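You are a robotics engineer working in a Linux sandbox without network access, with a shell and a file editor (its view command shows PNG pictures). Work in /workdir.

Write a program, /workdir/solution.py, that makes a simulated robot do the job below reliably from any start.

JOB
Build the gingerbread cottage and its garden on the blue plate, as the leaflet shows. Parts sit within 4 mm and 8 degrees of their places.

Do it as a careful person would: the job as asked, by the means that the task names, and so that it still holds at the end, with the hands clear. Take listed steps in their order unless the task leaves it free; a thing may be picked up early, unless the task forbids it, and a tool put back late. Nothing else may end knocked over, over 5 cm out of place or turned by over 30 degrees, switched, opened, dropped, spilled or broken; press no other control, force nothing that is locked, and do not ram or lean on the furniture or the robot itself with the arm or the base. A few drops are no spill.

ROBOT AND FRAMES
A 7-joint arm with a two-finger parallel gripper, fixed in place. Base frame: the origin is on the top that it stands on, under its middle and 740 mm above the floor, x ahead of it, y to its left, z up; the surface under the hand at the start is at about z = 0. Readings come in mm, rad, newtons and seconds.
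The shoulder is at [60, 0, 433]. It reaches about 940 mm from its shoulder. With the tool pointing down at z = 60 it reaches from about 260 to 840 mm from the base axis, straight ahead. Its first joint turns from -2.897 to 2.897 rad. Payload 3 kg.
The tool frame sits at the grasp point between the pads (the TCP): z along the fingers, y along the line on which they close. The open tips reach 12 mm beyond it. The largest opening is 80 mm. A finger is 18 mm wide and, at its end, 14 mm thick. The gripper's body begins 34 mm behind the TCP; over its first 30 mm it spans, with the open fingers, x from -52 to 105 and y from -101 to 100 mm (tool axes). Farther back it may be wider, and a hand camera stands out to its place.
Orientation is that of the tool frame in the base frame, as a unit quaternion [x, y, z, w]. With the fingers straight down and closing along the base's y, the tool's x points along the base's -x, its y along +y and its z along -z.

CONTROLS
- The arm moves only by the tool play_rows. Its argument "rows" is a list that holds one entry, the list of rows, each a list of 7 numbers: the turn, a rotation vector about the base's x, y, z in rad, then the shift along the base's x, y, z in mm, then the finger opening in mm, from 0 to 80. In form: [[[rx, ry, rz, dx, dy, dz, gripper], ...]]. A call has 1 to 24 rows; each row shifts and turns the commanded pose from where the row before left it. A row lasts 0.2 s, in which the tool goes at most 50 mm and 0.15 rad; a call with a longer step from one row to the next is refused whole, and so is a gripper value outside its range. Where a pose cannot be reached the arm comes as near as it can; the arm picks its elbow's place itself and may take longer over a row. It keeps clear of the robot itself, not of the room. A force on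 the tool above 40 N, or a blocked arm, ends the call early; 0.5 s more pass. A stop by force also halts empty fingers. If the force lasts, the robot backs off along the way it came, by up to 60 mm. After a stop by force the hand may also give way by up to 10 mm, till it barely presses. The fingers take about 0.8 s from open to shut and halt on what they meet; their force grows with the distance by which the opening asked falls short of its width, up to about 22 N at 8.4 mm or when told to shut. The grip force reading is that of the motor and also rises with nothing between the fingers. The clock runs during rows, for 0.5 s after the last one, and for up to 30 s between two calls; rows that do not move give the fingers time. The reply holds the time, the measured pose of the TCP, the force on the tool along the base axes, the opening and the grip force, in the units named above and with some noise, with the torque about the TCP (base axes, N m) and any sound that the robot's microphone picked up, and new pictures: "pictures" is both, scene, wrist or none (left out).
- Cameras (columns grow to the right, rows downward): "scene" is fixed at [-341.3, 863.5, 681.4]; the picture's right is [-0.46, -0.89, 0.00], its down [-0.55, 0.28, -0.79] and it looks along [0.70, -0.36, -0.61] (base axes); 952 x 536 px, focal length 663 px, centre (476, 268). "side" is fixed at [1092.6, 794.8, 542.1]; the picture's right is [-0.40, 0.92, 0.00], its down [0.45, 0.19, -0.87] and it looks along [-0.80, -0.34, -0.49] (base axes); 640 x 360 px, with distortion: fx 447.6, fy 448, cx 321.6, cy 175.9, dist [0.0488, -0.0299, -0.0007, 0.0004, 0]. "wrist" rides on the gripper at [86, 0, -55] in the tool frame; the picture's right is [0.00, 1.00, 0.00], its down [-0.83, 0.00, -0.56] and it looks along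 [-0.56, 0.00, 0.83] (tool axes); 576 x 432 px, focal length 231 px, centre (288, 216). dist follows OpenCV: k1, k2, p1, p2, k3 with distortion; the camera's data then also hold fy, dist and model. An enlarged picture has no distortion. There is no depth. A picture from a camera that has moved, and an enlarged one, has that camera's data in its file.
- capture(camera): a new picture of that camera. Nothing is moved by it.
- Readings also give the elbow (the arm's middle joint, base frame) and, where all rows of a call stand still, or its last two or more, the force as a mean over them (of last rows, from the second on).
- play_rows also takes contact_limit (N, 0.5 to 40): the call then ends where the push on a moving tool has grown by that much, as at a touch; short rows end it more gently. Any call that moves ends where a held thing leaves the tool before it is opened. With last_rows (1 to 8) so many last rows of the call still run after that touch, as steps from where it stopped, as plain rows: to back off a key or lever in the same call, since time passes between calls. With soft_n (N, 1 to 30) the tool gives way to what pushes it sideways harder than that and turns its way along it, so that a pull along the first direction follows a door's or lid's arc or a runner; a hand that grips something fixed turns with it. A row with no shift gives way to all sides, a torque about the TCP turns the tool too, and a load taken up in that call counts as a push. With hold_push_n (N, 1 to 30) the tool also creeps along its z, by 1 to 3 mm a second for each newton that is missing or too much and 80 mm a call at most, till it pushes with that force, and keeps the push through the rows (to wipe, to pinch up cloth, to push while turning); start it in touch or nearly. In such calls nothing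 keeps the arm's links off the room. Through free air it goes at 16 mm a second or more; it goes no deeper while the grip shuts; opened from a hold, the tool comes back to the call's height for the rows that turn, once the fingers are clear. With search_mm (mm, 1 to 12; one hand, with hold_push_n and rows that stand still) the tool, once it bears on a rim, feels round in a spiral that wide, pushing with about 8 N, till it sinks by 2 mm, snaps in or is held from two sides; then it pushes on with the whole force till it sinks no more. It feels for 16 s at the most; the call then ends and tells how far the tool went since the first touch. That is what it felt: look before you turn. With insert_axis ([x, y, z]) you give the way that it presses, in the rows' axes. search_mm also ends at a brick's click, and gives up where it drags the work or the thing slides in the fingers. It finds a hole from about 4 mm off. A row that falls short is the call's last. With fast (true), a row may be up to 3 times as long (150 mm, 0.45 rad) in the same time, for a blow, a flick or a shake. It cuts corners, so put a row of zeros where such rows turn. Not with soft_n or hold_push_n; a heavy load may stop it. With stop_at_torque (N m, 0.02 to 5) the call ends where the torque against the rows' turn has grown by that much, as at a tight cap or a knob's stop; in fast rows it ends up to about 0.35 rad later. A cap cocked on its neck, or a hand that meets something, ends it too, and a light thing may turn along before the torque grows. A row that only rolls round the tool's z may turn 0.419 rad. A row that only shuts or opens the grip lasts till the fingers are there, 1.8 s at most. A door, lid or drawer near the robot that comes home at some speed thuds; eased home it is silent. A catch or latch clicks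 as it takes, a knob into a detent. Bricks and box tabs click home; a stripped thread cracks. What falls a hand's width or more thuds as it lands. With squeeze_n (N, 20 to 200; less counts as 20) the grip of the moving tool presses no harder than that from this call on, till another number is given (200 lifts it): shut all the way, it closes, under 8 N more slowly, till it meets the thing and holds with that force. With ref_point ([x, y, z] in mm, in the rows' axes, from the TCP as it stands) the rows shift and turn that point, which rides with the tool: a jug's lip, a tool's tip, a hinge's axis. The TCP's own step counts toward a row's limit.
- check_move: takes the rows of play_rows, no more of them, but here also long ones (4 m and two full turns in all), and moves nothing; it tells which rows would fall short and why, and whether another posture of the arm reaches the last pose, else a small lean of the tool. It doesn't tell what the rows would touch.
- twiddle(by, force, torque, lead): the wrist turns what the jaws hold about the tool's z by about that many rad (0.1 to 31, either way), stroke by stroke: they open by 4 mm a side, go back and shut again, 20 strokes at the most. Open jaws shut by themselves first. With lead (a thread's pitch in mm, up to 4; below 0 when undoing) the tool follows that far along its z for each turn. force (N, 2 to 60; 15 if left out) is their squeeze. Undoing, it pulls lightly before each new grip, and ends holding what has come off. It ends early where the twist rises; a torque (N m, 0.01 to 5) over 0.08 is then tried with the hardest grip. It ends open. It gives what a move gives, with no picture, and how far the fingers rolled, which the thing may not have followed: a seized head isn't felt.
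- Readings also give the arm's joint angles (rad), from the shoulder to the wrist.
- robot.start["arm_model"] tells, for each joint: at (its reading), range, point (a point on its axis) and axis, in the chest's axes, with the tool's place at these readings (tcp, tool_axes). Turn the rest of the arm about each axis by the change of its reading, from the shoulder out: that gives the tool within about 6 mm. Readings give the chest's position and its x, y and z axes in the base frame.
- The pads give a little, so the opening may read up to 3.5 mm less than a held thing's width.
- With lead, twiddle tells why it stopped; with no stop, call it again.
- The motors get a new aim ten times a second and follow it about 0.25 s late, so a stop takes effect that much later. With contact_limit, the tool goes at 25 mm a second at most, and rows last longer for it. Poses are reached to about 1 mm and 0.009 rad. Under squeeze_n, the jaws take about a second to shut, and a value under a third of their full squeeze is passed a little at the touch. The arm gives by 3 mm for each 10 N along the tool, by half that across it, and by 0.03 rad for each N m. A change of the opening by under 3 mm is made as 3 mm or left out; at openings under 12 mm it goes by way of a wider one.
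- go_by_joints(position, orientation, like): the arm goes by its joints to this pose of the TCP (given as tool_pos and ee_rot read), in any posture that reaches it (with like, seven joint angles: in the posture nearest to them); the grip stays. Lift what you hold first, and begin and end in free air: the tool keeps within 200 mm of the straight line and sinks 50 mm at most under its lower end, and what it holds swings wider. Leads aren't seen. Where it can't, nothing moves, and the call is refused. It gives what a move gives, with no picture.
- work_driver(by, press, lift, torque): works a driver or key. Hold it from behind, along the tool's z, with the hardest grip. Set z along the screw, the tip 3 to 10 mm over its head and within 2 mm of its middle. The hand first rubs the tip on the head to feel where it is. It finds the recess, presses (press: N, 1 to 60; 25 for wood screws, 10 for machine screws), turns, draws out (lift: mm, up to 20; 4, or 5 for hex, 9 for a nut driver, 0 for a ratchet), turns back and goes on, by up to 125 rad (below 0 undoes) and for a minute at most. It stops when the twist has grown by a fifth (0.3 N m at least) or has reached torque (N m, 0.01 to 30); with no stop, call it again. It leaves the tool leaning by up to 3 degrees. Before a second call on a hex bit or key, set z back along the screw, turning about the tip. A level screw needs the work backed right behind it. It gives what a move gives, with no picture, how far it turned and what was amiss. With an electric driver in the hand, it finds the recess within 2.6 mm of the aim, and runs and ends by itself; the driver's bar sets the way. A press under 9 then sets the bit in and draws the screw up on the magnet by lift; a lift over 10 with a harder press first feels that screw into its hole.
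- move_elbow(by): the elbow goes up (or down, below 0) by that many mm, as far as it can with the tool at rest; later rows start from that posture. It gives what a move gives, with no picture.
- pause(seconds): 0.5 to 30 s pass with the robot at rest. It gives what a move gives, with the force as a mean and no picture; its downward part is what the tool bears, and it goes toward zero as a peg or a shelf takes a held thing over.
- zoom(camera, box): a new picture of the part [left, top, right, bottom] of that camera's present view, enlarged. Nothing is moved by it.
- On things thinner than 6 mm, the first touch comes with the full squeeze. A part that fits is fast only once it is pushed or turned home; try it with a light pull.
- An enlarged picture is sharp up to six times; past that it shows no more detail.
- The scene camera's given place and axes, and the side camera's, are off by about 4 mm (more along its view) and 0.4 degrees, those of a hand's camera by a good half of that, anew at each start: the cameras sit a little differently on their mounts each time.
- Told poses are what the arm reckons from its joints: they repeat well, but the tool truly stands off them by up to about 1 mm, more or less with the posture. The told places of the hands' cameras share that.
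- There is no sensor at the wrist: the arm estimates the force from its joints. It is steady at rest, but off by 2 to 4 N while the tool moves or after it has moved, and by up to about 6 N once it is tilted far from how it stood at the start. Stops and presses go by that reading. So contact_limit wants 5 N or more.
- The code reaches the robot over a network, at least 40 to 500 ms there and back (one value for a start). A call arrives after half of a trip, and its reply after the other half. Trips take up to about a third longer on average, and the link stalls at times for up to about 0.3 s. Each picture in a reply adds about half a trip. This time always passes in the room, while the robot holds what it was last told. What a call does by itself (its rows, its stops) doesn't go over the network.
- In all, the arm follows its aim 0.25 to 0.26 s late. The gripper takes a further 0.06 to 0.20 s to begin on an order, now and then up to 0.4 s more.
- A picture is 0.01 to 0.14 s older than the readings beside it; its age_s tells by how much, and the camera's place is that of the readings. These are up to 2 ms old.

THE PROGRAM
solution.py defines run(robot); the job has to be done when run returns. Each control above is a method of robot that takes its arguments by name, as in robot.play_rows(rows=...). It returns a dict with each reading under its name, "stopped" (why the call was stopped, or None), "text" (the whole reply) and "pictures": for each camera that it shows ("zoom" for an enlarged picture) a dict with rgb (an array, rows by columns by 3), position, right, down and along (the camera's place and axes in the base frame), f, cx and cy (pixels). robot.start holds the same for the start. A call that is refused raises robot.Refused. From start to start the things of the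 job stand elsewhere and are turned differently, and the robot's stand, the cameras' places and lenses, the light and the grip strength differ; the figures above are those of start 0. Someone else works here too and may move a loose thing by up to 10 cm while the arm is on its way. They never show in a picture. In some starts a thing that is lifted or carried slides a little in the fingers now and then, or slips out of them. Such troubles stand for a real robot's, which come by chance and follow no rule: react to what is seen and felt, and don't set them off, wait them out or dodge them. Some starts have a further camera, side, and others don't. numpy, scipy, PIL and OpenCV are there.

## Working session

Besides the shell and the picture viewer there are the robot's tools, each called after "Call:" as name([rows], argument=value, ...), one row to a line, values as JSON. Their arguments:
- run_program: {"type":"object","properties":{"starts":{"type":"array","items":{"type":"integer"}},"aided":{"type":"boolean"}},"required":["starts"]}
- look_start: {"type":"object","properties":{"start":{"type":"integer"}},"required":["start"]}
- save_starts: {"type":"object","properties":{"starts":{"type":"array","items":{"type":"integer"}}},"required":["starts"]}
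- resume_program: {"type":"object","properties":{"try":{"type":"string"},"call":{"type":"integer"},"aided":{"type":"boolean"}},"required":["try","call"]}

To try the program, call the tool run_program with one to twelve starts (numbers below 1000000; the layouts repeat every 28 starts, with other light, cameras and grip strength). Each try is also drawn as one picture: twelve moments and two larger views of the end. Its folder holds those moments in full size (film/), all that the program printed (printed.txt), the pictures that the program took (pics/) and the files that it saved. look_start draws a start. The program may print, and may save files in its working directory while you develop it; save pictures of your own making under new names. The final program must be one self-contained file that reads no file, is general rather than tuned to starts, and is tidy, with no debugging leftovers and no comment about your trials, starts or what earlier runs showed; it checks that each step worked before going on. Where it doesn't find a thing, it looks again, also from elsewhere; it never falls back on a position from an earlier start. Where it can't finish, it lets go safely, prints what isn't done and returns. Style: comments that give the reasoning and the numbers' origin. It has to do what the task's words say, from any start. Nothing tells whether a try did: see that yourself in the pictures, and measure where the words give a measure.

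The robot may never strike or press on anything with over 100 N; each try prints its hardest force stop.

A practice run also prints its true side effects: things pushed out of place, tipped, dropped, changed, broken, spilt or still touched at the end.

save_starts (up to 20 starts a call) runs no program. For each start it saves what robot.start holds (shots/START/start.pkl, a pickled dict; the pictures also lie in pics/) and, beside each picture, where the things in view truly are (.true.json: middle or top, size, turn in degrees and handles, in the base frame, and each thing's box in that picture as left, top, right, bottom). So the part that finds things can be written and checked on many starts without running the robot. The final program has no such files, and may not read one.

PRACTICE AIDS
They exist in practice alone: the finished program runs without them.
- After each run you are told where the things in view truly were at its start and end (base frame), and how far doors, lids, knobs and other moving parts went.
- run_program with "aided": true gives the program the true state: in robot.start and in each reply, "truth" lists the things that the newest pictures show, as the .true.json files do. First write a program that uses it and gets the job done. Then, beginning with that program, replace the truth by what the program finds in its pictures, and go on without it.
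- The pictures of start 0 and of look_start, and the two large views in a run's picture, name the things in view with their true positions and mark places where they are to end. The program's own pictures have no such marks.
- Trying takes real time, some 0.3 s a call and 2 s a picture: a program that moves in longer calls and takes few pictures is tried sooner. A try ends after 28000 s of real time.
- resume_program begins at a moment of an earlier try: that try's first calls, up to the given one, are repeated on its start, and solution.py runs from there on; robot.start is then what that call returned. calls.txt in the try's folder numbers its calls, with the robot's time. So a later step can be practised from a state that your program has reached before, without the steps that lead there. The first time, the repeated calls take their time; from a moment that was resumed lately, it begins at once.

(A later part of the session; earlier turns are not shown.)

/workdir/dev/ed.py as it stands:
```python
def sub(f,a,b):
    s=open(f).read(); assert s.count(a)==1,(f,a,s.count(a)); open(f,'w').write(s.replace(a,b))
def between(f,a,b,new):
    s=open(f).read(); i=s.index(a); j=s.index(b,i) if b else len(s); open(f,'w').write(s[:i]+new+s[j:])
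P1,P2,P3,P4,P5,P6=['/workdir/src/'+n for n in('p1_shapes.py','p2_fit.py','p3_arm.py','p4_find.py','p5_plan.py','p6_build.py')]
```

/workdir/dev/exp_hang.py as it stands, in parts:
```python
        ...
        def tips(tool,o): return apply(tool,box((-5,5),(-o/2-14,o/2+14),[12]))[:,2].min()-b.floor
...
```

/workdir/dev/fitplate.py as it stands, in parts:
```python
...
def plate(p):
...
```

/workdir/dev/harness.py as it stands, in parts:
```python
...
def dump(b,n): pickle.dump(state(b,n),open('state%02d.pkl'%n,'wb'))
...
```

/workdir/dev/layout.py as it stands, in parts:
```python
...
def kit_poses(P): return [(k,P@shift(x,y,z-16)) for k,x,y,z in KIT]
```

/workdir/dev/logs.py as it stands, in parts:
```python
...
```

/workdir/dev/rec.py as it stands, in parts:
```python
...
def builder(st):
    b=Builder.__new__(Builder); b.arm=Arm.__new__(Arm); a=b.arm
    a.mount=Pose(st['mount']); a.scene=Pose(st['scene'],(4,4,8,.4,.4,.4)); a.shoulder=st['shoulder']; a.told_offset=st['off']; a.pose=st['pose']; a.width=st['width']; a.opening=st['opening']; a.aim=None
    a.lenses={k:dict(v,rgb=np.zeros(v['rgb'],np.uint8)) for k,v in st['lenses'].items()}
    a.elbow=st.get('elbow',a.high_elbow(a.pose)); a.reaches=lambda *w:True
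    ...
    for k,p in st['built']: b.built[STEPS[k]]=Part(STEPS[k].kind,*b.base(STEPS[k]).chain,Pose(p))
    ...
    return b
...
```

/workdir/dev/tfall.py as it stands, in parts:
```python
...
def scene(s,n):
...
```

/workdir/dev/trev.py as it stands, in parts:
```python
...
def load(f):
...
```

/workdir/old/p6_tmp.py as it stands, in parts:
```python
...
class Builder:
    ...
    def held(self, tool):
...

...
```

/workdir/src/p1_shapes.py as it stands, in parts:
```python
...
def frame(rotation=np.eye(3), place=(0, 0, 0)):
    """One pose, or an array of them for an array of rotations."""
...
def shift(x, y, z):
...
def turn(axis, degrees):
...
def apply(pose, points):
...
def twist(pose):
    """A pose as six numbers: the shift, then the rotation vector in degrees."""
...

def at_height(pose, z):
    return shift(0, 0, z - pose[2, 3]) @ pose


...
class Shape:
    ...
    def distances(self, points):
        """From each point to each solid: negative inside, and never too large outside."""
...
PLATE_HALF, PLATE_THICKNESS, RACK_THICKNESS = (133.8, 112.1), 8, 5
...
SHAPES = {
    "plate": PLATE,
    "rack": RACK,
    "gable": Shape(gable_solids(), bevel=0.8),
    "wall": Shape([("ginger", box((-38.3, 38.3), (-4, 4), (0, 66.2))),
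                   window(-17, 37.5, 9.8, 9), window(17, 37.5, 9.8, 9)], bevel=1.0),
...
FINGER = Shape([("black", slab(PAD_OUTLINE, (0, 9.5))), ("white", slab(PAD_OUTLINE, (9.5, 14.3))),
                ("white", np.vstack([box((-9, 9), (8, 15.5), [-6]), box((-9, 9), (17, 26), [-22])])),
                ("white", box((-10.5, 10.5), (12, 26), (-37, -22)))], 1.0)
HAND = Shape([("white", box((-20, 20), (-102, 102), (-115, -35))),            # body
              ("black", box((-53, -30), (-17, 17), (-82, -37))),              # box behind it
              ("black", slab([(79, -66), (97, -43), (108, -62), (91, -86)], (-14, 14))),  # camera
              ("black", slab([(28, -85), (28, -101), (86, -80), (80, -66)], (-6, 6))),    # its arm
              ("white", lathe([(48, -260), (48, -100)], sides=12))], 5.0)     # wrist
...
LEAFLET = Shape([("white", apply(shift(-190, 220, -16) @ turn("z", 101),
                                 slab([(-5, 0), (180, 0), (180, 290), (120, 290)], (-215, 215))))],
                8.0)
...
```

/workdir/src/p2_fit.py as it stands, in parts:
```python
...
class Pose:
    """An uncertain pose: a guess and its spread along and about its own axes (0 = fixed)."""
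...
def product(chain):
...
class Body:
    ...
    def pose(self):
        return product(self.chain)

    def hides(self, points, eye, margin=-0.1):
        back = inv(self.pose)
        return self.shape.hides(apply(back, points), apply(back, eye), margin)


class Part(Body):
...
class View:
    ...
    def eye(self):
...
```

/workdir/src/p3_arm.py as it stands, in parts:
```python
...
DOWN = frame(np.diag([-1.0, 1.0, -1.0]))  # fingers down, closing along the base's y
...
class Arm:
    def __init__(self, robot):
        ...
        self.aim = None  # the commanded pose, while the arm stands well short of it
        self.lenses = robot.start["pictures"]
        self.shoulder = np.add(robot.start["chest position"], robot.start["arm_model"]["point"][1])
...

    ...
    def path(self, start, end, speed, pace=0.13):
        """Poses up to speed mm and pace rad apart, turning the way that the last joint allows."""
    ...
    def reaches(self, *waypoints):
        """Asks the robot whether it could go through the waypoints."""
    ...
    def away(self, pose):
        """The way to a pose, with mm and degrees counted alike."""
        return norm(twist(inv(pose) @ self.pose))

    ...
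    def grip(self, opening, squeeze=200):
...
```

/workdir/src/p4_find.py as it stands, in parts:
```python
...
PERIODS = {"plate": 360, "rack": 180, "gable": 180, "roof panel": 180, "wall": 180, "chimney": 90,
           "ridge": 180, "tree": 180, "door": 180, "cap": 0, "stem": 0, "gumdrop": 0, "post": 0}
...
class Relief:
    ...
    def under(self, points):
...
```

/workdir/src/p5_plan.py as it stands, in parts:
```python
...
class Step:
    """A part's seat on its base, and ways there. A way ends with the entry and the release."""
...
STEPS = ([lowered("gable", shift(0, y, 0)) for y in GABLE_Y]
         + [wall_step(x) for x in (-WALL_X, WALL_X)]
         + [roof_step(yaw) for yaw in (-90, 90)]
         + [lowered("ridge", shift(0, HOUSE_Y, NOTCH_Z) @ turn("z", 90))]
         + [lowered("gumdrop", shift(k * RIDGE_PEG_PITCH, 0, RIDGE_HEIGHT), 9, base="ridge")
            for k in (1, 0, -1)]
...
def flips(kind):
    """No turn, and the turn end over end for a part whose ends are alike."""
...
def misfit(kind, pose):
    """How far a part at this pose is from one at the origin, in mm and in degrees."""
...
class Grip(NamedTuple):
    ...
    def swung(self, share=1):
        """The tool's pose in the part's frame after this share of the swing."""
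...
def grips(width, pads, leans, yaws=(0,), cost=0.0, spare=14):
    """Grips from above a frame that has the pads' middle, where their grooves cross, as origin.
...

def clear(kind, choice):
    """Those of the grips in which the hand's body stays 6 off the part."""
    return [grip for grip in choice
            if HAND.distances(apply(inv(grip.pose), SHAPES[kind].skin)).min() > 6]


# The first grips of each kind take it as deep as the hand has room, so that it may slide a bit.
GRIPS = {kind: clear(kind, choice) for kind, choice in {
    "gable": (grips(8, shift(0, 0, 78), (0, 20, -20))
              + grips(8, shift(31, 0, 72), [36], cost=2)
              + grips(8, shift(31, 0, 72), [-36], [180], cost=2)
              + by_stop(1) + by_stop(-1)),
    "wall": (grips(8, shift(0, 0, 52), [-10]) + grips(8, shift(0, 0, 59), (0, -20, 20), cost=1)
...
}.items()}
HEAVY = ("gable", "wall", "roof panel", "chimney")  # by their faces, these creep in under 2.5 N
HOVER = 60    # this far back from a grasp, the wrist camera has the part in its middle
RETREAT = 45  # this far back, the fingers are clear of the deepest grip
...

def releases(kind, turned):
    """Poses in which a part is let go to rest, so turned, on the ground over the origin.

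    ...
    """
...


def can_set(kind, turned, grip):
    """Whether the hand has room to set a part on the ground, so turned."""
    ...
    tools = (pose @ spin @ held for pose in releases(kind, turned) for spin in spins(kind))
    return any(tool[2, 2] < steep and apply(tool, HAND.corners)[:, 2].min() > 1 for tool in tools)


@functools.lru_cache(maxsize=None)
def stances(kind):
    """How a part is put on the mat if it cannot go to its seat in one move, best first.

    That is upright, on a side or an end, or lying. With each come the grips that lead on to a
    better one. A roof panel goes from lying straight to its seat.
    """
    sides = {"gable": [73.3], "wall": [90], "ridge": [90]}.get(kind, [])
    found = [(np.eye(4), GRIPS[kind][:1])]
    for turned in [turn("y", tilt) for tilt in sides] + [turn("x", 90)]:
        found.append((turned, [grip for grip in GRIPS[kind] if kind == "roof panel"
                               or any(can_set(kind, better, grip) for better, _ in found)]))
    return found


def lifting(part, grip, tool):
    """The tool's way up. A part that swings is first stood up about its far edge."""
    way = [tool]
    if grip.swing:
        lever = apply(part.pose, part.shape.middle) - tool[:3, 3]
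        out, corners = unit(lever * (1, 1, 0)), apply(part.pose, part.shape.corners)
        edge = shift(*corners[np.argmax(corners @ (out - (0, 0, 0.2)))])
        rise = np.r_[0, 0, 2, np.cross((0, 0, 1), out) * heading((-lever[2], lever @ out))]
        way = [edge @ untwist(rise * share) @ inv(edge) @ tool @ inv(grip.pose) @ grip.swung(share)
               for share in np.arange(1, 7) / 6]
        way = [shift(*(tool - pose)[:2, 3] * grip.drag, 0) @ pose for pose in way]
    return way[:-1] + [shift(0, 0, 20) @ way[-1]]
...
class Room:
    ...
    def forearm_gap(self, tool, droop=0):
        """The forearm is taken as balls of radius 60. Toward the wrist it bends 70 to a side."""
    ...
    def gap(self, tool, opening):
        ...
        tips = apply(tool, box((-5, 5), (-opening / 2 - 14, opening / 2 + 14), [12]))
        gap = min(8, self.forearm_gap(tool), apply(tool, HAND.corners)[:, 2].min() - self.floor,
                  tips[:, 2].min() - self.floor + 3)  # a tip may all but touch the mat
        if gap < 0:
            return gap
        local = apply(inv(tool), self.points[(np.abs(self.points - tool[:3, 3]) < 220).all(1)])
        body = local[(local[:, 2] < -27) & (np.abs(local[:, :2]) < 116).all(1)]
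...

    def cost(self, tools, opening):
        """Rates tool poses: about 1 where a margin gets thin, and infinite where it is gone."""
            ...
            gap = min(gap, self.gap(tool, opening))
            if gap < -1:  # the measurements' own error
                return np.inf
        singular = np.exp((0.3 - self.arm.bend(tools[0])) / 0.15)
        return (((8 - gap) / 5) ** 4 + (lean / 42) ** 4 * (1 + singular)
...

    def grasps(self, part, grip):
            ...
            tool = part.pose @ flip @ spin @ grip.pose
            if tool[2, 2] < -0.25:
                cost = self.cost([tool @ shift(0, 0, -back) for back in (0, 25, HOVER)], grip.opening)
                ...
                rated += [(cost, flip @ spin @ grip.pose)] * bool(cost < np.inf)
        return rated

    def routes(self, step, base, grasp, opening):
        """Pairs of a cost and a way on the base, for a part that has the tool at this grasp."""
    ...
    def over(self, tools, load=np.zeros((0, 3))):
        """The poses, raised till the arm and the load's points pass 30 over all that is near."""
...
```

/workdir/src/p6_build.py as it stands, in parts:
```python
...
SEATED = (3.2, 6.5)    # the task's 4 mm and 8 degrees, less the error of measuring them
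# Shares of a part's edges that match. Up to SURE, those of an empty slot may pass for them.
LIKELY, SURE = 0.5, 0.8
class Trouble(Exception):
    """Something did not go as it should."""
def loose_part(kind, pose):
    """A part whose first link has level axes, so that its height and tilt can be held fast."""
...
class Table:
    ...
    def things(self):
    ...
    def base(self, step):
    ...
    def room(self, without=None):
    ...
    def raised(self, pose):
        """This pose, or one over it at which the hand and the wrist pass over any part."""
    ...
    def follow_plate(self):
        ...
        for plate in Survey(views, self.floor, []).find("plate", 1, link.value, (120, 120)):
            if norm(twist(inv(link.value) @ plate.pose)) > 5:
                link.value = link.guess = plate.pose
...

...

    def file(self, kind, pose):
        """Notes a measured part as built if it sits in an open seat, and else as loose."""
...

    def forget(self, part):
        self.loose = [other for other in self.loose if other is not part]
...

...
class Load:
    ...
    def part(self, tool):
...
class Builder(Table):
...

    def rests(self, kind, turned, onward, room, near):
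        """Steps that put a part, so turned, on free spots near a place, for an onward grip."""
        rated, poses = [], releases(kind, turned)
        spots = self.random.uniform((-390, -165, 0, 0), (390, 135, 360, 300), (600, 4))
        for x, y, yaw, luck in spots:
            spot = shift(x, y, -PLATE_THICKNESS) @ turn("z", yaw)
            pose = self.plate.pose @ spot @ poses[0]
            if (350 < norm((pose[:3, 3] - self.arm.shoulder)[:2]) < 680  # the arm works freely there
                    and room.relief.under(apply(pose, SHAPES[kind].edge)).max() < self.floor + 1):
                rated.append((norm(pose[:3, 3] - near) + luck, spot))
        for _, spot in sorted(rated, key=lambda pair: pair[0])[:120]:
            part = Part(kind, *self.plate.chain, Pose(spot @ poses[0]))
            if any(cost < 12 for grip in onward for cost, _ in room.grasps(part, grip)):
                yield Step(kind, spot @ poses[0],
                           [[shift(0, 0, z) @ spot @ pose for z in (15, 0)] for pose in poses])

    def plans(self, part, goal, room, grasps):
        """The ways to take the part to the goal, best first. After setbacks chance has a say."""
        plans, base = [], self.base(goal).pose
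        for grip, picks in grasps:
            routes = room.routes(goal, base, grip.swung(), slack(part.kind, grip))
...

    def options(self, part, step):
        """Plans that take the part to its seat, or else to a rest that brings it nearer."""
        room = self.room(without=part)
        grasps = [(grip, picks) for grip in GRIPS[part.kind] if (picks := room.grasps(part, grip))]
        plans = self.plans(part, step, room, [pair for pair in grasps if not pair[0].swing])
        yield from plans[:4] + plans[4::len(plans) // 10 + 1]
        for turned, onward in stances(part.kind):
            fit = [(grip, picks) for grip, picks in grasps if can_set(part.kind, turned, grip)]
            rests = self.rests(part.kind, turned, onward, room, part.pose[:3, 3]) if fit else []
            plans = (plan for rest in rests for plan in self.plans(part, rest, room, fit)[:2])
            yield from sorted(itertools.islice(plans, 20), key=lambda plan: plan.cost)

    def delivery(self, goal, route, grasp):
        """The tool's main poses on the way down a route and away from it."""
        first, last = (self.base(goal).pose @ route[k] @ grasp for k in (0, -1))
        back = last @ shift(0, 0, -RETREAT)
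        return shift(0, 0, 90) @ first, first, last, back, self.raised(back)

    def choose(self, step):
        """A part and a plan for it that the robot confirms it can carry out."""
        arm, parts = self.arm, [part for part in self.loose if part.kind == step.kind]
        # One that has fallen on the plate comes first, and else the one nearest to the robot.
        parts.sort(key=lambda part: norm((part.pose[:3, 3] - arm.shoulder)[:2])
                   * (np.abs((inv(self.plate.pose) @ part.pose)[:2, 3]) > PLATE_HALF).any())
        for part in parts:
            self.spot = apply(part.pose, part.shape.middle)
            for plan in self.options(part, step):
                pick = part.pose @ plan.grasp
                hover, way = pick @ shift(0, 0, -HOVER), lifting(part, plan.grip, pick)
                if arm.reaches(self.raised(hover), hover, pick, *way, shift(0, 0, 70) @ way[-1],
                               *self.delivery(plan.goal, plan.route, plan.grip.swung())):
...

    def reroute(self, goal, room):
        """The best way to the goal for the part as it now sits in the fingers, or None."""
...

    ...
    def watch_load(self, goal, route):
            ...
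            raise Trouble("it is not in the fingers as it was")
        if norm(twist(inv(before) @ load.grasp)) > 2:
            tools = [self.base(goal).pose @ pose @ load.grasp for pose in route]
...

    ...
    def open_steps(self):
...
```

```bash
cd /workdir/dev; python3 - <<'E'
from ed import *
sub(P5,"        if gap < 0:\n            return gap\n","        if gap < -1:\n            return gap\n")
E
cat > drop.py <<'E'
"""my own drop model: writes falls.pkl, a list of scenes after a slip"""
from tfall import *
import mujoco
def simulate(b,kind,pose,vel,spin):
    bodies=[(t,t in b.loose and t.kind!='rack') for t in b.things[1:]]+[(Part(kind,Pose(pose)),True)]
    f=lambda a:' '.join('%.6f'%v for v in np.ravel(a)); quat=lambda P:f(np.roll(Rotation.from_matrix(P[:3,:3]).as_quat(),1))
    x='<mujoco><option timestep="0.001" cone="elliptic"/><default><geom density="700" friction="0.6 0.002 0.0003" condim="6" solref="0.006 0.7"/></default><asset>'
    for k,sh in SHAPES.items():
        for i,s in enumerate(sh.solids): x+='<mesh name="%s%d" vertex="%s"/>'%(k,i,f(s/1000))
    x+='<mesh name="leaf" vertex="%s"/>'%f(apply(shift(0,25,0),LEAFLET.solids[0])/1000)
    P=b.plate.pose; x+='</asset><worldbody><geom type="plane" size="2 2 1"/><body pos="%s" quat="%s"><geom type="box" size=".43 .18 .004" pos="0 -.015 -.012"/><geom type="mesh" mesh="leaf"/></body>'%(f(P[:3,3]/1000),quat(P))
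    for t,free in bodies:
        x+='<body pos="%s" quat="%s">%s'%(f(t.pose[:3,3]/1000),quat(t.pose),'<freejoint/>'*free)+''.join('<geom type="mesh" mesh="%s%d"/>'%(t.kind,i) for i,c in enumerate(t.shape.colours) if c!='window')+'</body>'
    m=mujoco.MjModel.from_xml_string(x+'</worldbody></mujoco>'); d=mujoco.MjData(m); d.qvel[-6:]=np.r_[vel/1000,spin]
    mujoco.mj_step(m,d,1800)
    return [(t.kind,frame(d.xmat[i+2].reshape(3,3),d.xpos[i+2]*1000)) for i,(t,free) in enumerate(bodies) if free or t.kind=='rack']
def job(a):
    n,seed=a; r=np.random.default_rng(seed*100+n); s=int(r.integers(28)); b,part=scene(s,n); st=STEPS[n]; b.loose.append(part); b.setbacks=0
    b.arm.pose=shift(*b.plate.pose[:2,3],260)@DOWN; plan=b.choose(st); part=plan.part; b.forget(part); pick=part.pose@plan.grasp; end=b.base(st).pose@plan.route[0]@plan.grip.pose
    up=shift(0,0,20)@pick; way=[pick]+b.arm.path(pick,up,8)+[up]*2; P=b.room().over([up]+b.arm.path(up,end,20),apply(inv(plan.grip.pose),part.shape.edge))
    for w in P: way+=b.arm.path(way[-1],w,25)
    way+=[way[-1]]*3
    i=r.integers(len(way)-1); pose=way[i]@inv(plan.grip.pose)@shift(0,0,-1); vel=(way[i+1]-way[i])[:3,3]/.2+r.normal(0,15,3)
    return dict(n=n,s=s,frac=i/len(way),loose=simulate(b,st.kind,pose,vel,r.normal(0,.7,3)))
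if __name__=='__main__':
    with Pool(2) as p: O=p.map(job,[(n,k) for n in range(20) for k in range(int(sys.argv[1]))],2)
    pickle.dump(O,open('falls.pkl','wb'))
    for n in range(20): print(n,STEPS[n].kind,np.sort([int(np.degrees(np.arccos(np.clip(o['loose'][-1][1][2,2],-1,1)))) for o in O if o['n']==n]))
E
export OMP_NUM_THREADS=1; time python3 drop.py 24 2>&1 | tail -30
```

```text
0 gable [  0   0   0   0   0   0   8  10  11  11  11  11  11  14  27  34  35  40  41  89  98 101 102 104]
1 gable [ 0  0  0  0  0  0  1  1  8  8 11 21 29 30 32 44 49 86 86 86 88 89 90 99]
2 wall [  0   0   0   0   0   0   0   0   0   3   8  10  10  10  31  40  47  84  86  89  89  89  90 103]
3 wall [ 0  0  0  0  0  0  0  0  2  4  7 10 10 23 42 47 77 84 84 89 89 89 89 90]
4 roof panel [  0   0   0   0   0   0   0   0   0  11  36  50  50  50  50  50  88  88  90  94 108 117 121 134]
5 roof panel [  0   0   0   0   0   0   0   7  35  50  50  50  50  50  55  71  72  76  88  88  89  90  93 112]
6 ridge [  0   0   0   0   0   0   0   0   0   0   0   0   0   0   0   0  15  48  52  56  90  90  95 116]
7 gumdrop [  0   0   0   0   0   0   0   0   0   0   0   0   0   0   0   0  90  90  90  90  90  90 142 156]
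8 gumdrop [  0   0   0   0   0   0   0   0   0   0   0   0   0   0  90  90  90  90  90  90  90  99 133 142]
9 gumdrop [ 0  0  0  0  0  0  0  0  0  0  0  0  0  0  0 83 90 90 90 90 90 99 99 99]
10 chimney [ 0  0  0  0  0  0  0  0  0 18 78 83 84 87 88 89 89 90 90 95 95 96 97 97]
11 door [ 0  0  0  0  0  0  0  0  0  0  0  9 10 59 61 71 71 89 89 90 90 90 90 90]
12 tree [  0   0   0   0   0   0   0   9  10  10  11  13  82  83  83  86  89  90  91  96 101 104 111 125]
13 tree [  0   0   0   0  10  10  74  79  80  83  84  84  84  86  90  90  90  90  92 103 104 104 110 115]
14 post [  0   0   0   0   0   0  90  90  90  90  90  90  90  90  90  90  90  90  90  90  90  90 111 111]
15 post [  0   0   0   0   0  90  90  90  90  90  90  90  90  90  90  90  90  90  90 101 101 104 110 111]
16 post [  0   0  89  90  90  90  90  90  90  90  90  90  90  90  90  90  90  90  90  90  90  90  90 125]
17 post [  0   0   0  34  88  90  90  90  90  90  90  90  90  90  90  90  90  90  90  90 103 120 120 122]
18 stem [ 0  0  0  0  0  0  0  0  0  0  0  0  0  0  0  0 89 89 89 89 89 89 90 90]
19 cap [  0   0   0   0   0   0   0   0   0   8  10  10  15  36  90  90  98 107 116 116 136 155 179 179]
real	3m40.994s
user	7m16.546s
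sys	0m0.523s
```

```bash
cd /workdir/dev; cat > trec.py <<'E'
"""plans the recovery from each scene of falls.pkl"""
from tfall import *
FALLS=pickle.load(open('falls.pkl','rb'))
def setup(i):
    o=FALLS[i]; b,_=scene(o['s'],o['n']); b.loose=[]; b.setbacks=0
    for k,p in o['loose']: b.file(k,p)
    return b,o
def desc(b,p):
    q=inv(b.plate.pose)@p.pose; return apply(q,p.shape.middle).round().astype(int).tolist()+[int(np.degrees(np.arccos(np.clip(q[2,2],-1,1))))]
def job(i):
    b,o=setup(i); n=o['n']; kind=STEPS[n].kind; chain=[]; t0=time.time(); worst=0
    odd=lambda:[p for p in b.loose if p.kind==kind and all(norm(p.pose[:3,3]-q[:3,3])>3 or p.pose[2,2]<.99 for k,q in kit_poses(b.plate.pose))]
    for k in range(9):
        st=(b.open_steps() or [None])[0]
        if st is None or st.kind!=kind or not odd(): return i,'ok'+'!'*(worst>12),chain,time.time()-t0
        try: plan=b.choose(st)
        except Trouble: return i,'NONE',chain+[desc(b,p) for p in odd()],time.time()-t0
        worst=max(worst,plan.cost-plan.grip.cost); chain.append('%s%.0f'%('S' if plan.goal is st else 'R',plan.cost))
        b.forget(plan.part); b.file(plan.part.kind,b.base(plan.goal).pose@plan.goal.seat)
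    return i,'LOOP',chain,time.time()-t0
if __name__=='__main__':
    kinds=sys.argv[1].split(',') if len(sys.argv)>1 and sys.argv[1]!='all' else None; tot=Counter()
    for kind in dict.fromkeys(s.kind for s in STEPS):
        if kinds and not any(kind.startswith(k) for k in kinds): continue
        with Pool(2) as p: O=p.map(job,[i for i,o in enumerate(FALLS) if STEPS[o['n']].kind==kind],1)
        tot+=Counter(o[1] for o in O)
        print(kind,dict(Counter(o[1] for o in O)),'%.0fs'%max(o[-1] for o in O),' '.join('%d:%s'%(o[0],str(o[2]).replace(' ','').replace("'",'')[1:-1]) for o in O if not o[1].startswith('ok')),flush=True)
    print(dict(tot))
E
export OMP_NUM_THREADS=1; time python3 trec.py
```

```text
multiprocessing.pool.RemoteTraceback: 
"""
Traceback (most recent call last):
  File "/workdir/dev/trec.py", line 15, in job
    if st is None or st.kind!=kind or not odd(): return i,'ok'+'!'*(worst>12),chain,time.time()-t0
                                                               ~~~^^~~~~~~~~~
TypeError: can't multiply sequence by non-int of type 'numpy.bool'
"""

The above exception was the direct cause of the following exception:

Traceback (most recent call last):
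  File "/workdir/dev/trec.py", line 25, in <module>
    with Pool(2) as p: O=p.map(job,[i for i,o in enumerate(FALLS) if STEPS[o['n']].kind==kind],1)
                         ~~~~~^^^^^^^^^^^^^^^^^^^^^^^^^^^^^^^^^^^^^^^^^^^^^^^^^^^^^^^^^^^^^^^^^^^
TypeError: can't multiply sequence by non-int of type 'numpy.bool'

real	0m42.315s
user	1m22.394s
sys	0m0.166s
```

```bash
cd /workdir/dev; sed -i "s/'!'\*(worst>12)/'!'*int(worst>12)/" trec.py; export OMP_NUM_THREADS=1; time python3 trec.py 2>&1 | tail -30
```

```text
gable {'ok': 44, 'ok!': 1, 'NONE': 3} 8s 8:S0,[-215,158,0,102] 34:[-110,59,14,99] 42:[-119,-50,8,88]
wall {'ok': 41, 'ok!': 4, 'NONE': 3} 2s 66:S4,[-55,3,39,47] 71:S3,[-39,31,43,40] 89:[60,2,39,42]
roof panel {'ok': 40, 'NONE': 7, 'ok!': 1} 1s 99:S2,[179,109,11,58] 117:S2,[110,55,16,89] 120:[141,43,7,67] 127:[182,26,25,55] 131:[122,31,14,88] 136:[115,25,14,89] 140:[106,8,12,86]
ridge {'ok': 19, 'NONE': 4, 'ok!': 1} 1s 150:[-1,25,54,116] 165:[3,-126,7,0] 166:[20,-60,16,56] 167:[6,16,114,48]
gumdrop {'ok': 48, 'NONE': 16, 'ok!': 8} 15s 176:S0,S0,[90,-7,9,0] 179:S0,S0,[94,-11,9,0] 181:S0,S0,[75,-4,9,0] 184:S0,S0,[143,-69,2,156] 185:S0,S0,[203,64,6,90] 187:S0,S0,[178,25,6,90] 188:S0,S0,[66,6,9,90] 195:S0,[22,-63,9,99] 205:S0,[270,14,6,90] 212:S0,[211,-25,6,90] 214:S0,[154,29,1,90] 216:[15,-17,116,83] 222:[62,-64,9,0] 223:[86,-18,9,90] 225:[71,-64,9,0] 234:[21,-62,9,90]
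chimney {'ok': 18, 'NONE': 6} 2s 242:[18,92,22,90] 248:[137,41,10,87] 249:[248,69,8,89] 252:[218,27,16,96] 257:[119,8,17,97] 259:[162,10,6,90]
door {'ok': 16, 'NONE': 7, 'ok!': 1} 2s 270:[84,-74,15,90] 271:[160,-85,7,90] 275:[3,-101,15,90] 276:[163,-64,14,71] 277:[29,-80,26,10] 282:[130,-61,15,89] 286:[-13,-73,15,90]
tree {'ok': 31, 'NONE': 17} 3s 290:S1,[311,-13,16,125] 297:S1,[147,54,14,111] 299:S1,[97,1,4,90] 302:S0,[327,-5,10,104] 303:S1,[86,93,8,101] 305:S1,[136,-27,3,83] 306:S1,[159,51,17,86] 311:S1,[138,61,3,82] 312:[-151,23,15,110] 315:[218,190,2,104] 317:[80,-30,18,104] 319:[87,-23,11,79] 320:[183,-22,9,84] 321:[131,14,18,84] 330:[136,7,18,84] 333:[94,17,40,0] 335:[180,11,15,92]
post {'ok!': 32, 'ok': 55, 'NONE': 9} 21s 355:S1,S2,S6,[-104,-71,6,89] 360:S2,S3,[-91,-83,6,89] 362:S3,S4,[-4,-87,12,69] 366:S3,S6,[-9,-80,13,68] 386:S6,[-15,-82,6,89] 387:S6,[3,-75,6,89] 391:S5,[10,-61,6,89] 418:[75,-57,6,89] 425:[-322,-159,-2,89]
stem {'ok': 21, 'NONE': 2, 'ok!': 1} 8s 433:[112,-34,10,89] 445:[68,9,10,89]
cap {'ok': 18, 'NONE': 5, 'ok!': 1} 9s 457:[66,-3,15,136] 465:[110,11,11,179] 470:[297,-492,2,90] 472:[90,7,11,179] 479:[146,-63,4,155]
{'ok': 351, 'ok!': 50, 'NONE': 79}
real	7m43.168s
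user	14m19.840s
sys	0m0.879s
```

```bash
cd /workdir/dev; cp -r ../src ../old/src_2030; cat > e1.py <<'E'
from ed import *
between(P5,'def clear(kind, choice):','# The first grips of each kind','''def clear(kind, choice):
    """Those of the grips in which the hand's body stays 6 off the part."""
    return [grip for grip in choice
            if HAND.distances(apply(inv(grip.pose), SHAPES[kind].skin)).min() > 6]


''')
between(P5,'HEAVY = (','HOVER = 60','''# More places to pinch a part that has fallen awkwardly: the fingers close along this axis on
# this width, at these x and z.
PINCHES = {
    "gable": [("y", 8, [(0, 84), (31, 72), (42, 55), (42, 14), (20, 10), (0, 10)])],
    "wall": [("y", 8, [(x, z) for x in (0, 30) for z in (8, 33, 58)]),
             ("z", 65.8, [(0, 33), (15, 33), (30, 33)])],
    "roof panel": [("y", 8, [(0, 50), (25, 50), (50, 50), (50, 29)]),
                   ("z", 58, [(0, 29), (18, 29), (35, 29)])],
    "ridge": [("y", 12, [(0, 14), (18, 12), (36, 14)]), ("y", 18, [(54, 10)]),
              ("z", 20, [(18, 10), (52, 10)])],
    "gumdrop": [("y", 17.1, [(0, 7)]), ("z", 18, [(0, 9)])],
    "chimney": [("y", 19.45, [(0, z) for z in (10, 30, 45, 60, 75, 90, 103)])],
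    "door": [("y", 8, [(0, 10), (0, 25), (0, 40)]), ("x", 30, [(0, 6), (0, 20), (0, 34)]),
             ("z", 51, [(0, 25.5)])],
    "tree": [("y", 8.2, [(0, 8), (0, 28), (12, 24), (0, 47), (0, 66)]), ("x", 22, [(0, 6)]),
             ("x", 48, [(0, 18)]), ("x", 36, [(0, 41)]), ("x", 24, [(0, 61)])],
    "post": [("y", 12, [(0, 3), (0, 11), (0, 20)]), ("z", 40, [(0, 20)])],
    "stem": [("y", 19.45, [(0, 6), (0, 11)]), ("z", 21.6, [(0, 11)])],
    "cap": [("y", 35.1, [(0, 6)]), ("z", 21, [(0, 10.5)])],
}
HEAVY = ("gable", "wall", "roof panel", "chimney")  # by their faces, these creep in under 2.5 N
''')
between(P5,'def releases(kind, turned):','def releases(kind, turned):','''@functools.lru_cache(maxsize=None)
def spare_grips(kind):
    """Grips at the pinches from all round, with little room beside the part, and shallow too."""
    choice, skin = [], SHAPES[kind].skin
    for axis, width, places in PINCHES[kind]:
        across = {"x": turn("z", 90), "y": np.eye(4), "z": turn("x", 90)}[axis]
        leans = range(0, 360, 15) if PERIODS[kind] else range(0, 181, 15) if axis == "y" else [0]
        for (x, z), back in itertools.product(places, (0, 3.5, 7)):
            choice += [grip._replace(pose=grip.pose @ shift(0, 0, -back), cost=4 + back / 3)
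                       for grip in grips(width, shift(x, 0, z) @ across, leans, (0, 180), spare=6)]
    return [grip for grip in clear(kind, choice)
            if FINGER.distances(beside(apply(inv(grip.pose), skin), grip.width)).min() > -1]


def beside(points, opening):
    """Points in the tool's frame as they lie to the nearer finger."""
    return np.c_[points[:, 0], np.abs(points[:, 1]) - opening / 2, points[:, 2]]


def steady(kind, grip, tool):
    """Whether the part's weight leaves it as it is held. The pads bear a lever of about 36."""
    lever = apply(tool @ inv(grip.pose), SHAPES[kind].middle) - apply(tool, (0, 0, 3))
    return kind not in HEAVY or grip.swing or abs(np.cross(lever, tool[:3, 1])[2]) < 36


''')
sub(P5,'''    return any(tool[2, 2] < steep and apply(tool, HAND.corners)[:, 2].min() > 1 for tool in tools)
''','''    return any(tool[2, 2] < steep and apply(tool, HAND.corners)[:, 2].min() > 1
               and steady(kind, grip, tool) for tool in tools)


def tumbles(grasp):
    """How a held part can be turned by leaning the hand, the most upright first."""
    turns = [DOWN @ turn("y", lean) @ inv(grasp) for lean in (0, -15, 20, -28, 40)]
    return sorted(turns, key=lambda turned: -turned[2, 2])
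''')
between(P5,'        gap = min(8, self.forearm_gap(tool)','    def cost(','''        gap = min(8, apply(tool, HAND.corners)[:, 2].min() - self.floor,
                  3 * (tips[:, 2].min() - self.floor))  # a tip may all but touch the mat
        if gap < -1:
            return gap
        local = apply(inv(tool), self.points[(np.abs(self.points - tool[:3, 3]) < 220).all(1)])
        body = local[(local[:, 2] < -27) & (np.abs(local[:, :2]) < 116).all(1)]
        local = beside(local, opening)
        finger = local[(np.abs(local - (0, 13, -12)) < (19, 21, 33)).all(1)]
        return min(self.forearm_gap(tool), HAND.distances(body).min(initial=gap),
                   FINGER.distances(finger).min(initial=gap))

''')
between(P5,'            if tool[2, 2] < -0.25:','        return rated\n\n    def routes','''            if tool[2, 2] < -0.25 and steady(part.kind, grip, tool):
                way = [tool @ shift(0, 0, -back) for back in (0, 25, HOVER)]
                cost = self.cost(way, grip.opening)
                if cost < np.inf and grip.swing:
                    cost += self.cost(lifting(part, grip, tool)[::-1], grip.width) / 2
                if cost < np.inf:
                    cost += sum(8 * (apart(tool, bump) < 12) for bump in self.arm.bumps)
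                    rated.append((cost, flip @ spin @ grip.pose))
''')
sub(P1,'def at_height(','''def apart(pose, other):
    """The way between two poses, with mm and degrees counted alike."""
    return norm(twist(inv(pose) @ other))


def at_height(''')
sub(P3,'''        """The way to a pose, with mm and degrees counted alike."""
        return norm(twist(inv(pose) @ self.pose))''','''        return apart(pose, self.pose)''')
sub(P3,"        self.lenses = robot.start","        self.bumps = []  # poses that it could not go to for something in the way\n        self.lenses = robot.start")
sub(P6,'norm(twist(inv(link.value) @ plate.pose)) > 5','apart(link.value, plate.pose) > 5')
sub(P6,'norm(twist(inv(before) @ load.grasp)) > 2','apart(before, load.grasp) > 2')
between(P6,'    def file(self','    def forget(','''    def seat_near(self, kind, pose, tolerance):
        """The open step in whose seat a part at this pose sits, within so many mm and degrees."""
        for step in STEPS:
            base = self.base(step)
            if (step.kind == kind and step not in self.built and base.kind == step.base and
                    np.less(misfit(kind, inv(base.pose @ step.seat) @ pose), tolerance).all()):
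                return step
        return None

    def on_plate(self, place):
        return (np.abs(apply(inv(self.plate.pose), place)[:2]) < PLATE_HALF).all()

    def file(self, kind, pose):
        """Notes a measured part as built if it sits in an open seat, and else as loose."""
        pose = max((pose @ flip for flip in flips(kind)), key=lambda alike: alike[2, 2])
        step = self.seat_near(kind, pose, SEATED)
        if step:
            base = self.base(step)
            self.built[step] = Part(kind, *base.chain, Pose(inv(base.pose) @ pose))
        else:
            self.loose.append(loose_part(kind, pose))

''')
sub(P2,'''        return product(self.chain)

    def hides(''','''        return product(self.chain)

    @property
    def middle(self):
        return apply(self.pose, self.shape.middle)

    def hides(''')
between(P6,'    def rests(self','    def plans(','''    def rests(self, kind, turned, onward, room, near):
        """Steps that put a part, so turned, on open spots near a place, for an onward grip."""
        rated, poses = [], releases(kind, turned)
        spots = self.random.uniform((-390, -165, 0, 0), (390, 135, 360, 300), (600, 4))
        for x, y, yaw, luck in spots:
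            spot = shift(x, y, -PLATE_THICKNESS) @ turn("z", yaw)
            pose = self.plate.pose @ spot @ poses[0]
            # The arm works freely between these distances from its shoulder.
            if (350 < norm((pose[:3, 3] - self.arm.shoulder)[:2]) < 680
                    and room.relief.under(apply(pose, SHAPES[kind].edge)).max() < self.floor + 1):
                space = min(room.tree.query(apply(pose, SHAPES[kind].middle))[0], 100)
                rated.append((norm(pose[:3, 3] - near) + luck - 10 * space * (not onward), spot))
        for _, spot in sorted(rated, key=lambda pair: pair[0])[:120]:
            part = Part(kind, *self.plate.chain, Pose(spot @ poses[0]))
            grasps = (cost for grip in onward for cost, _ in room.grasps(part, grip))
            if not onward or any(cost < 12 for cost in grasps):
                yield Step(kind, spot @ poses[0],
                           [[shift(0, 0, z) @ spot @ pose for z in (15, 0)] for pose in poses])

''')
between(P6,'    def options(self','    def delivery(','''    def options(self, part, step):
        """Plans that take the part to the step's seat, if given, or to a rest on the way there.

        At worst it is only taken out into the open, and left to settle there as it will.
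        """
        kind, room = part.kind, self.room(without=part)

        def to_rests(turned, onward, grasps):
            rests = self.rests(kind, turned, onward, room, part.middle) if grasps else []
            plans = (plan for rest in itertools.islice(rests, 30)
                     for plan in self.plans(part, rest, room, grasps)[:2])
            return sorted(itertools.islice(plans, 16), key=lambda plan: plan.cost)

        grasps = []
        for spare in (False, True):
            found = [(grip, picks) for grip in (spare_grips(kind) if spare else GRIPS[kind])
                     if (picks := room.grasps(part, grip))]
            found.sort(key=lambda pair: pair[0].cost + min(cost for cost, _ in pair[1]))
            grasps = found + grasps
            if step and not spare:
                plans = self.plans(part, step, room, [pair for pair in found if not pair[0].swing])
                yield from plans[:4] + plans[4::len(plans) // 10 + 1]
            for turned, onward in stances(kind):
                fit = (pair for pair in found if can_set(kind, turned, pair[0]))
                yield from to_rests(turned, onward, list(itertools.islice(fit, 6 if spare else 99)))
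        turns = [(turned, pair) for pair in grasps[:12] for turned in tumbles(pair[0].swung())]
        for turned, pair in sorted(turns, key=lambda each: -each[0][2, 2])[:20]:
            yield from to_rests(turned, [], [pair])[:3]

''')
between(P6,'    def choose(self','    def reroute(','''    def feasible(self, plan):
        """Asks the robot whether it could carry the plan out."""
        pick = plan.part.pose @ plan.grasp
        hover, way = pick @ shift(0, 0, -HOVER), lifting(plan.part, plan.grip, pick)
        return self.arm.reaches(self.raised(hover), hover, pick, *way, shift(0, 0, 70) @ way[-1],
                                *self.delivery(plan.goal, plan.route, plan.grip.swung()))

    def choose(self, step):
        """A plan that furthers the step. One with thin margins is the last resort."""
        claims = {part: self.seat_near(part.kind, part.pose, UPSET)
                  for part in self.loose if self.on_plate(part.middle)}
        # What has fallen on the plate may be in anything's way, so it is dealt with first. Then
        # comes a part that sits badly in this seat, one that has fallen elsewhere, or the nearest.
        strays = [part for part, seat in claims.items() if not seat]
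        parts = (strays or [part for part, seat in claims.items() if seat is step]
                 or [part for part in self.loose if part.kind == step.kind and part not in claims])
        parts.sort(key=lambda part: (part.pose[2, 2] > 0.99,
                                     norm((part.middle - self.arm.shoulder)[:2])))
        for part in parts:
            self.spot, risky = part.middle, []
            free = part.kind == step.kind and not (strays and len(claims) > 1)
            for plan in self.options(part, step if free else None):
                if plan.cost > plan.grip.cost + 10 + self.setbacks / 2:
                    risky.append(plan)
                elif self.feasible(plan):
                    return plan
            for plan in sorted(risky, key=lambda plan: plan.cost)[:30]:
                if self.feasible(plan):
                    return plan
        raise Trouble("none can be reached" if parts else "none was found")

''')
sub(P6,'''# Shares of a part's edges''','''UPSET = (15, 25)       # beyond this a part does not merely sit badly in its seat
# Shares of a part's edges''')
s=open('rec.py').read().replace("a.aim=None","a.aim=None; a.bumps=[]"); open('rec.py','w').write(s)
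E
python3 e1.py; export OMP_NUM_THREADS=1; python3 - <<'E'
from logs import *
import time
for k in GRIPS: t=time.time(); print(k,len(GRIPS[k]),len(spare_grips(k)),'%.1fs'%(time.time()-t),end='; ')
E
python3 - <<'E'
s=open('/workdir/dev/trec.py').read()
s=s.replace("        b.forget(plan.part); b.file(plan.part.kind,b.base(plan.goal).pose@plan.goal.seat)\n","""        b.forget(plan.part); P=b.base(plan.goal).pose@plan.goal.seat; k=plan.part.kind
        if plan.goal is not st and not any(abs(P[2,2]-t[2,2])<1e-3 for t,_ in stances(k)):
            import drop; chain[-1]='T'+chain[-1][1:]; P=drop.simulate(b,k,P,np.zeros(3),np.random.default_rng(i).normal(0,.5,3))[-1][1]
        b.file(k,P)
""")
open('/workdir/dev/trec.py','w').write(s)
E
time python3 trec.py ridge,chim,door,tree,roof,wall,gable 2>&1 | tail -30
```

```text
gable 140 240 0.6s; wall 46 629 0.5s; roof panel 33 464 0.5s; ridge 51 434 0.5s; gumdrop 29 84 0.0s; chimney 38 502 0.4s; door 45 902 0.3s; tree 58 880 0.5s; post 45 230 0.1s; stem 30 162 0.1s; cap 18 84 0.0s; gable {'ok': 45, 'NONE': 3} 8s 8:S0,[-215,158,0,102] 34:[-110,59,14,99] 42:[-119,-50,8,88]
wall {'ok': 48} 3s 
roof panel {'ok': 42, 'NONE': 6} 4s 99:S2,[179,109,11,58] 103:S2,[226,124,7,71] 117:[110,55,16,89] 120:[141,43,7,67] 131:[122,31,14,88] 140:[106,8,12,86]
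ridge {'ok': 20, 'NONE': 4} 3s 150:[-1,25,54,116] 165:[3,-126,7,0] 166:[20,-60,16,56] 167:[6,16,114,48]
chimney {'ok': 19, 'NONE': 5} 3s 242:[18,92,22,90] 249:[248,69,8,89] 252:[218,27,16,96] 257:[119,8,17,97] 259:[162,10,6,90]
door {'ok': 24} 8s 
tree {'ok': 41, 'NONE': 7} 8s 299:[97,1,4,90] 303:[86,93,8,101] 305:S1,[136,-27,3,83] 311:S1,[138,61,3,82] 315:[218,190,2,104] 319:[87,-23,11,79] 320:[183,-22,9,84]
{'ok': 239, 'NONE': 25}
real	2m36.518s
user	4m59.051s
sys	0m0.635s
```

```bash
cd /workdir; ls; wc -l src/*.py; cat mk.py; cat mkfinal.py
```

```text
dev
log.txt
mk.py
mkfinal.py
old
pics
runs
shots
solution.py
src
start0
   314 src/p1_shapes.py
   247 src/p2_fit.py
   234 src/p3_arm.py
   423 src/p4_find.py
   367 src/p5_plan.py
   621 src/p6_build.py
    12 src/p7_run.py
  2218 total
import sys,glob,base64,pickle
# mk.py [last] [state file or -] [drops dict]
last=int(sys.argv[1]) if len(sys.argv)>1 else 20
st=open(sys.argv[2],'rb').read() if len(sys.argv)>2 and sys.argv[2]!='-' else b''
s=''.join(open(f).read() for f in sorted(glob.glob('/workdir/src/p[1-9]*.py')))+open('/workdir/dev/harness.py').read()
open('/workdir/solution.py','w').write(s+'LAST=%d\nSTATE=%r\nDROPS=%s\n'%(last,base64.b64encode(st).decode(),sys.argv[3] if len(sys.argv)>3 else '{}'))
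if st: print('call',pickle.loads(st)['calls'])
import glob,re
s=''.join(open(f).read() for f in sorted(glob.glob('/workdir/src/p[1-9]*.py')))
s=s.replace('DBG=[]\n','')
s=re.sub(r'; DBG.*','',s)
assert 'DBG' not in s
open('/workdir/solution.py','w').write(s)
compile(s,'solution.py','exec')
print(len(s.split('\n')),'lines; long:',[i+1 for i,l in enumerate(s.split('\n')) if len(l)>100])
```

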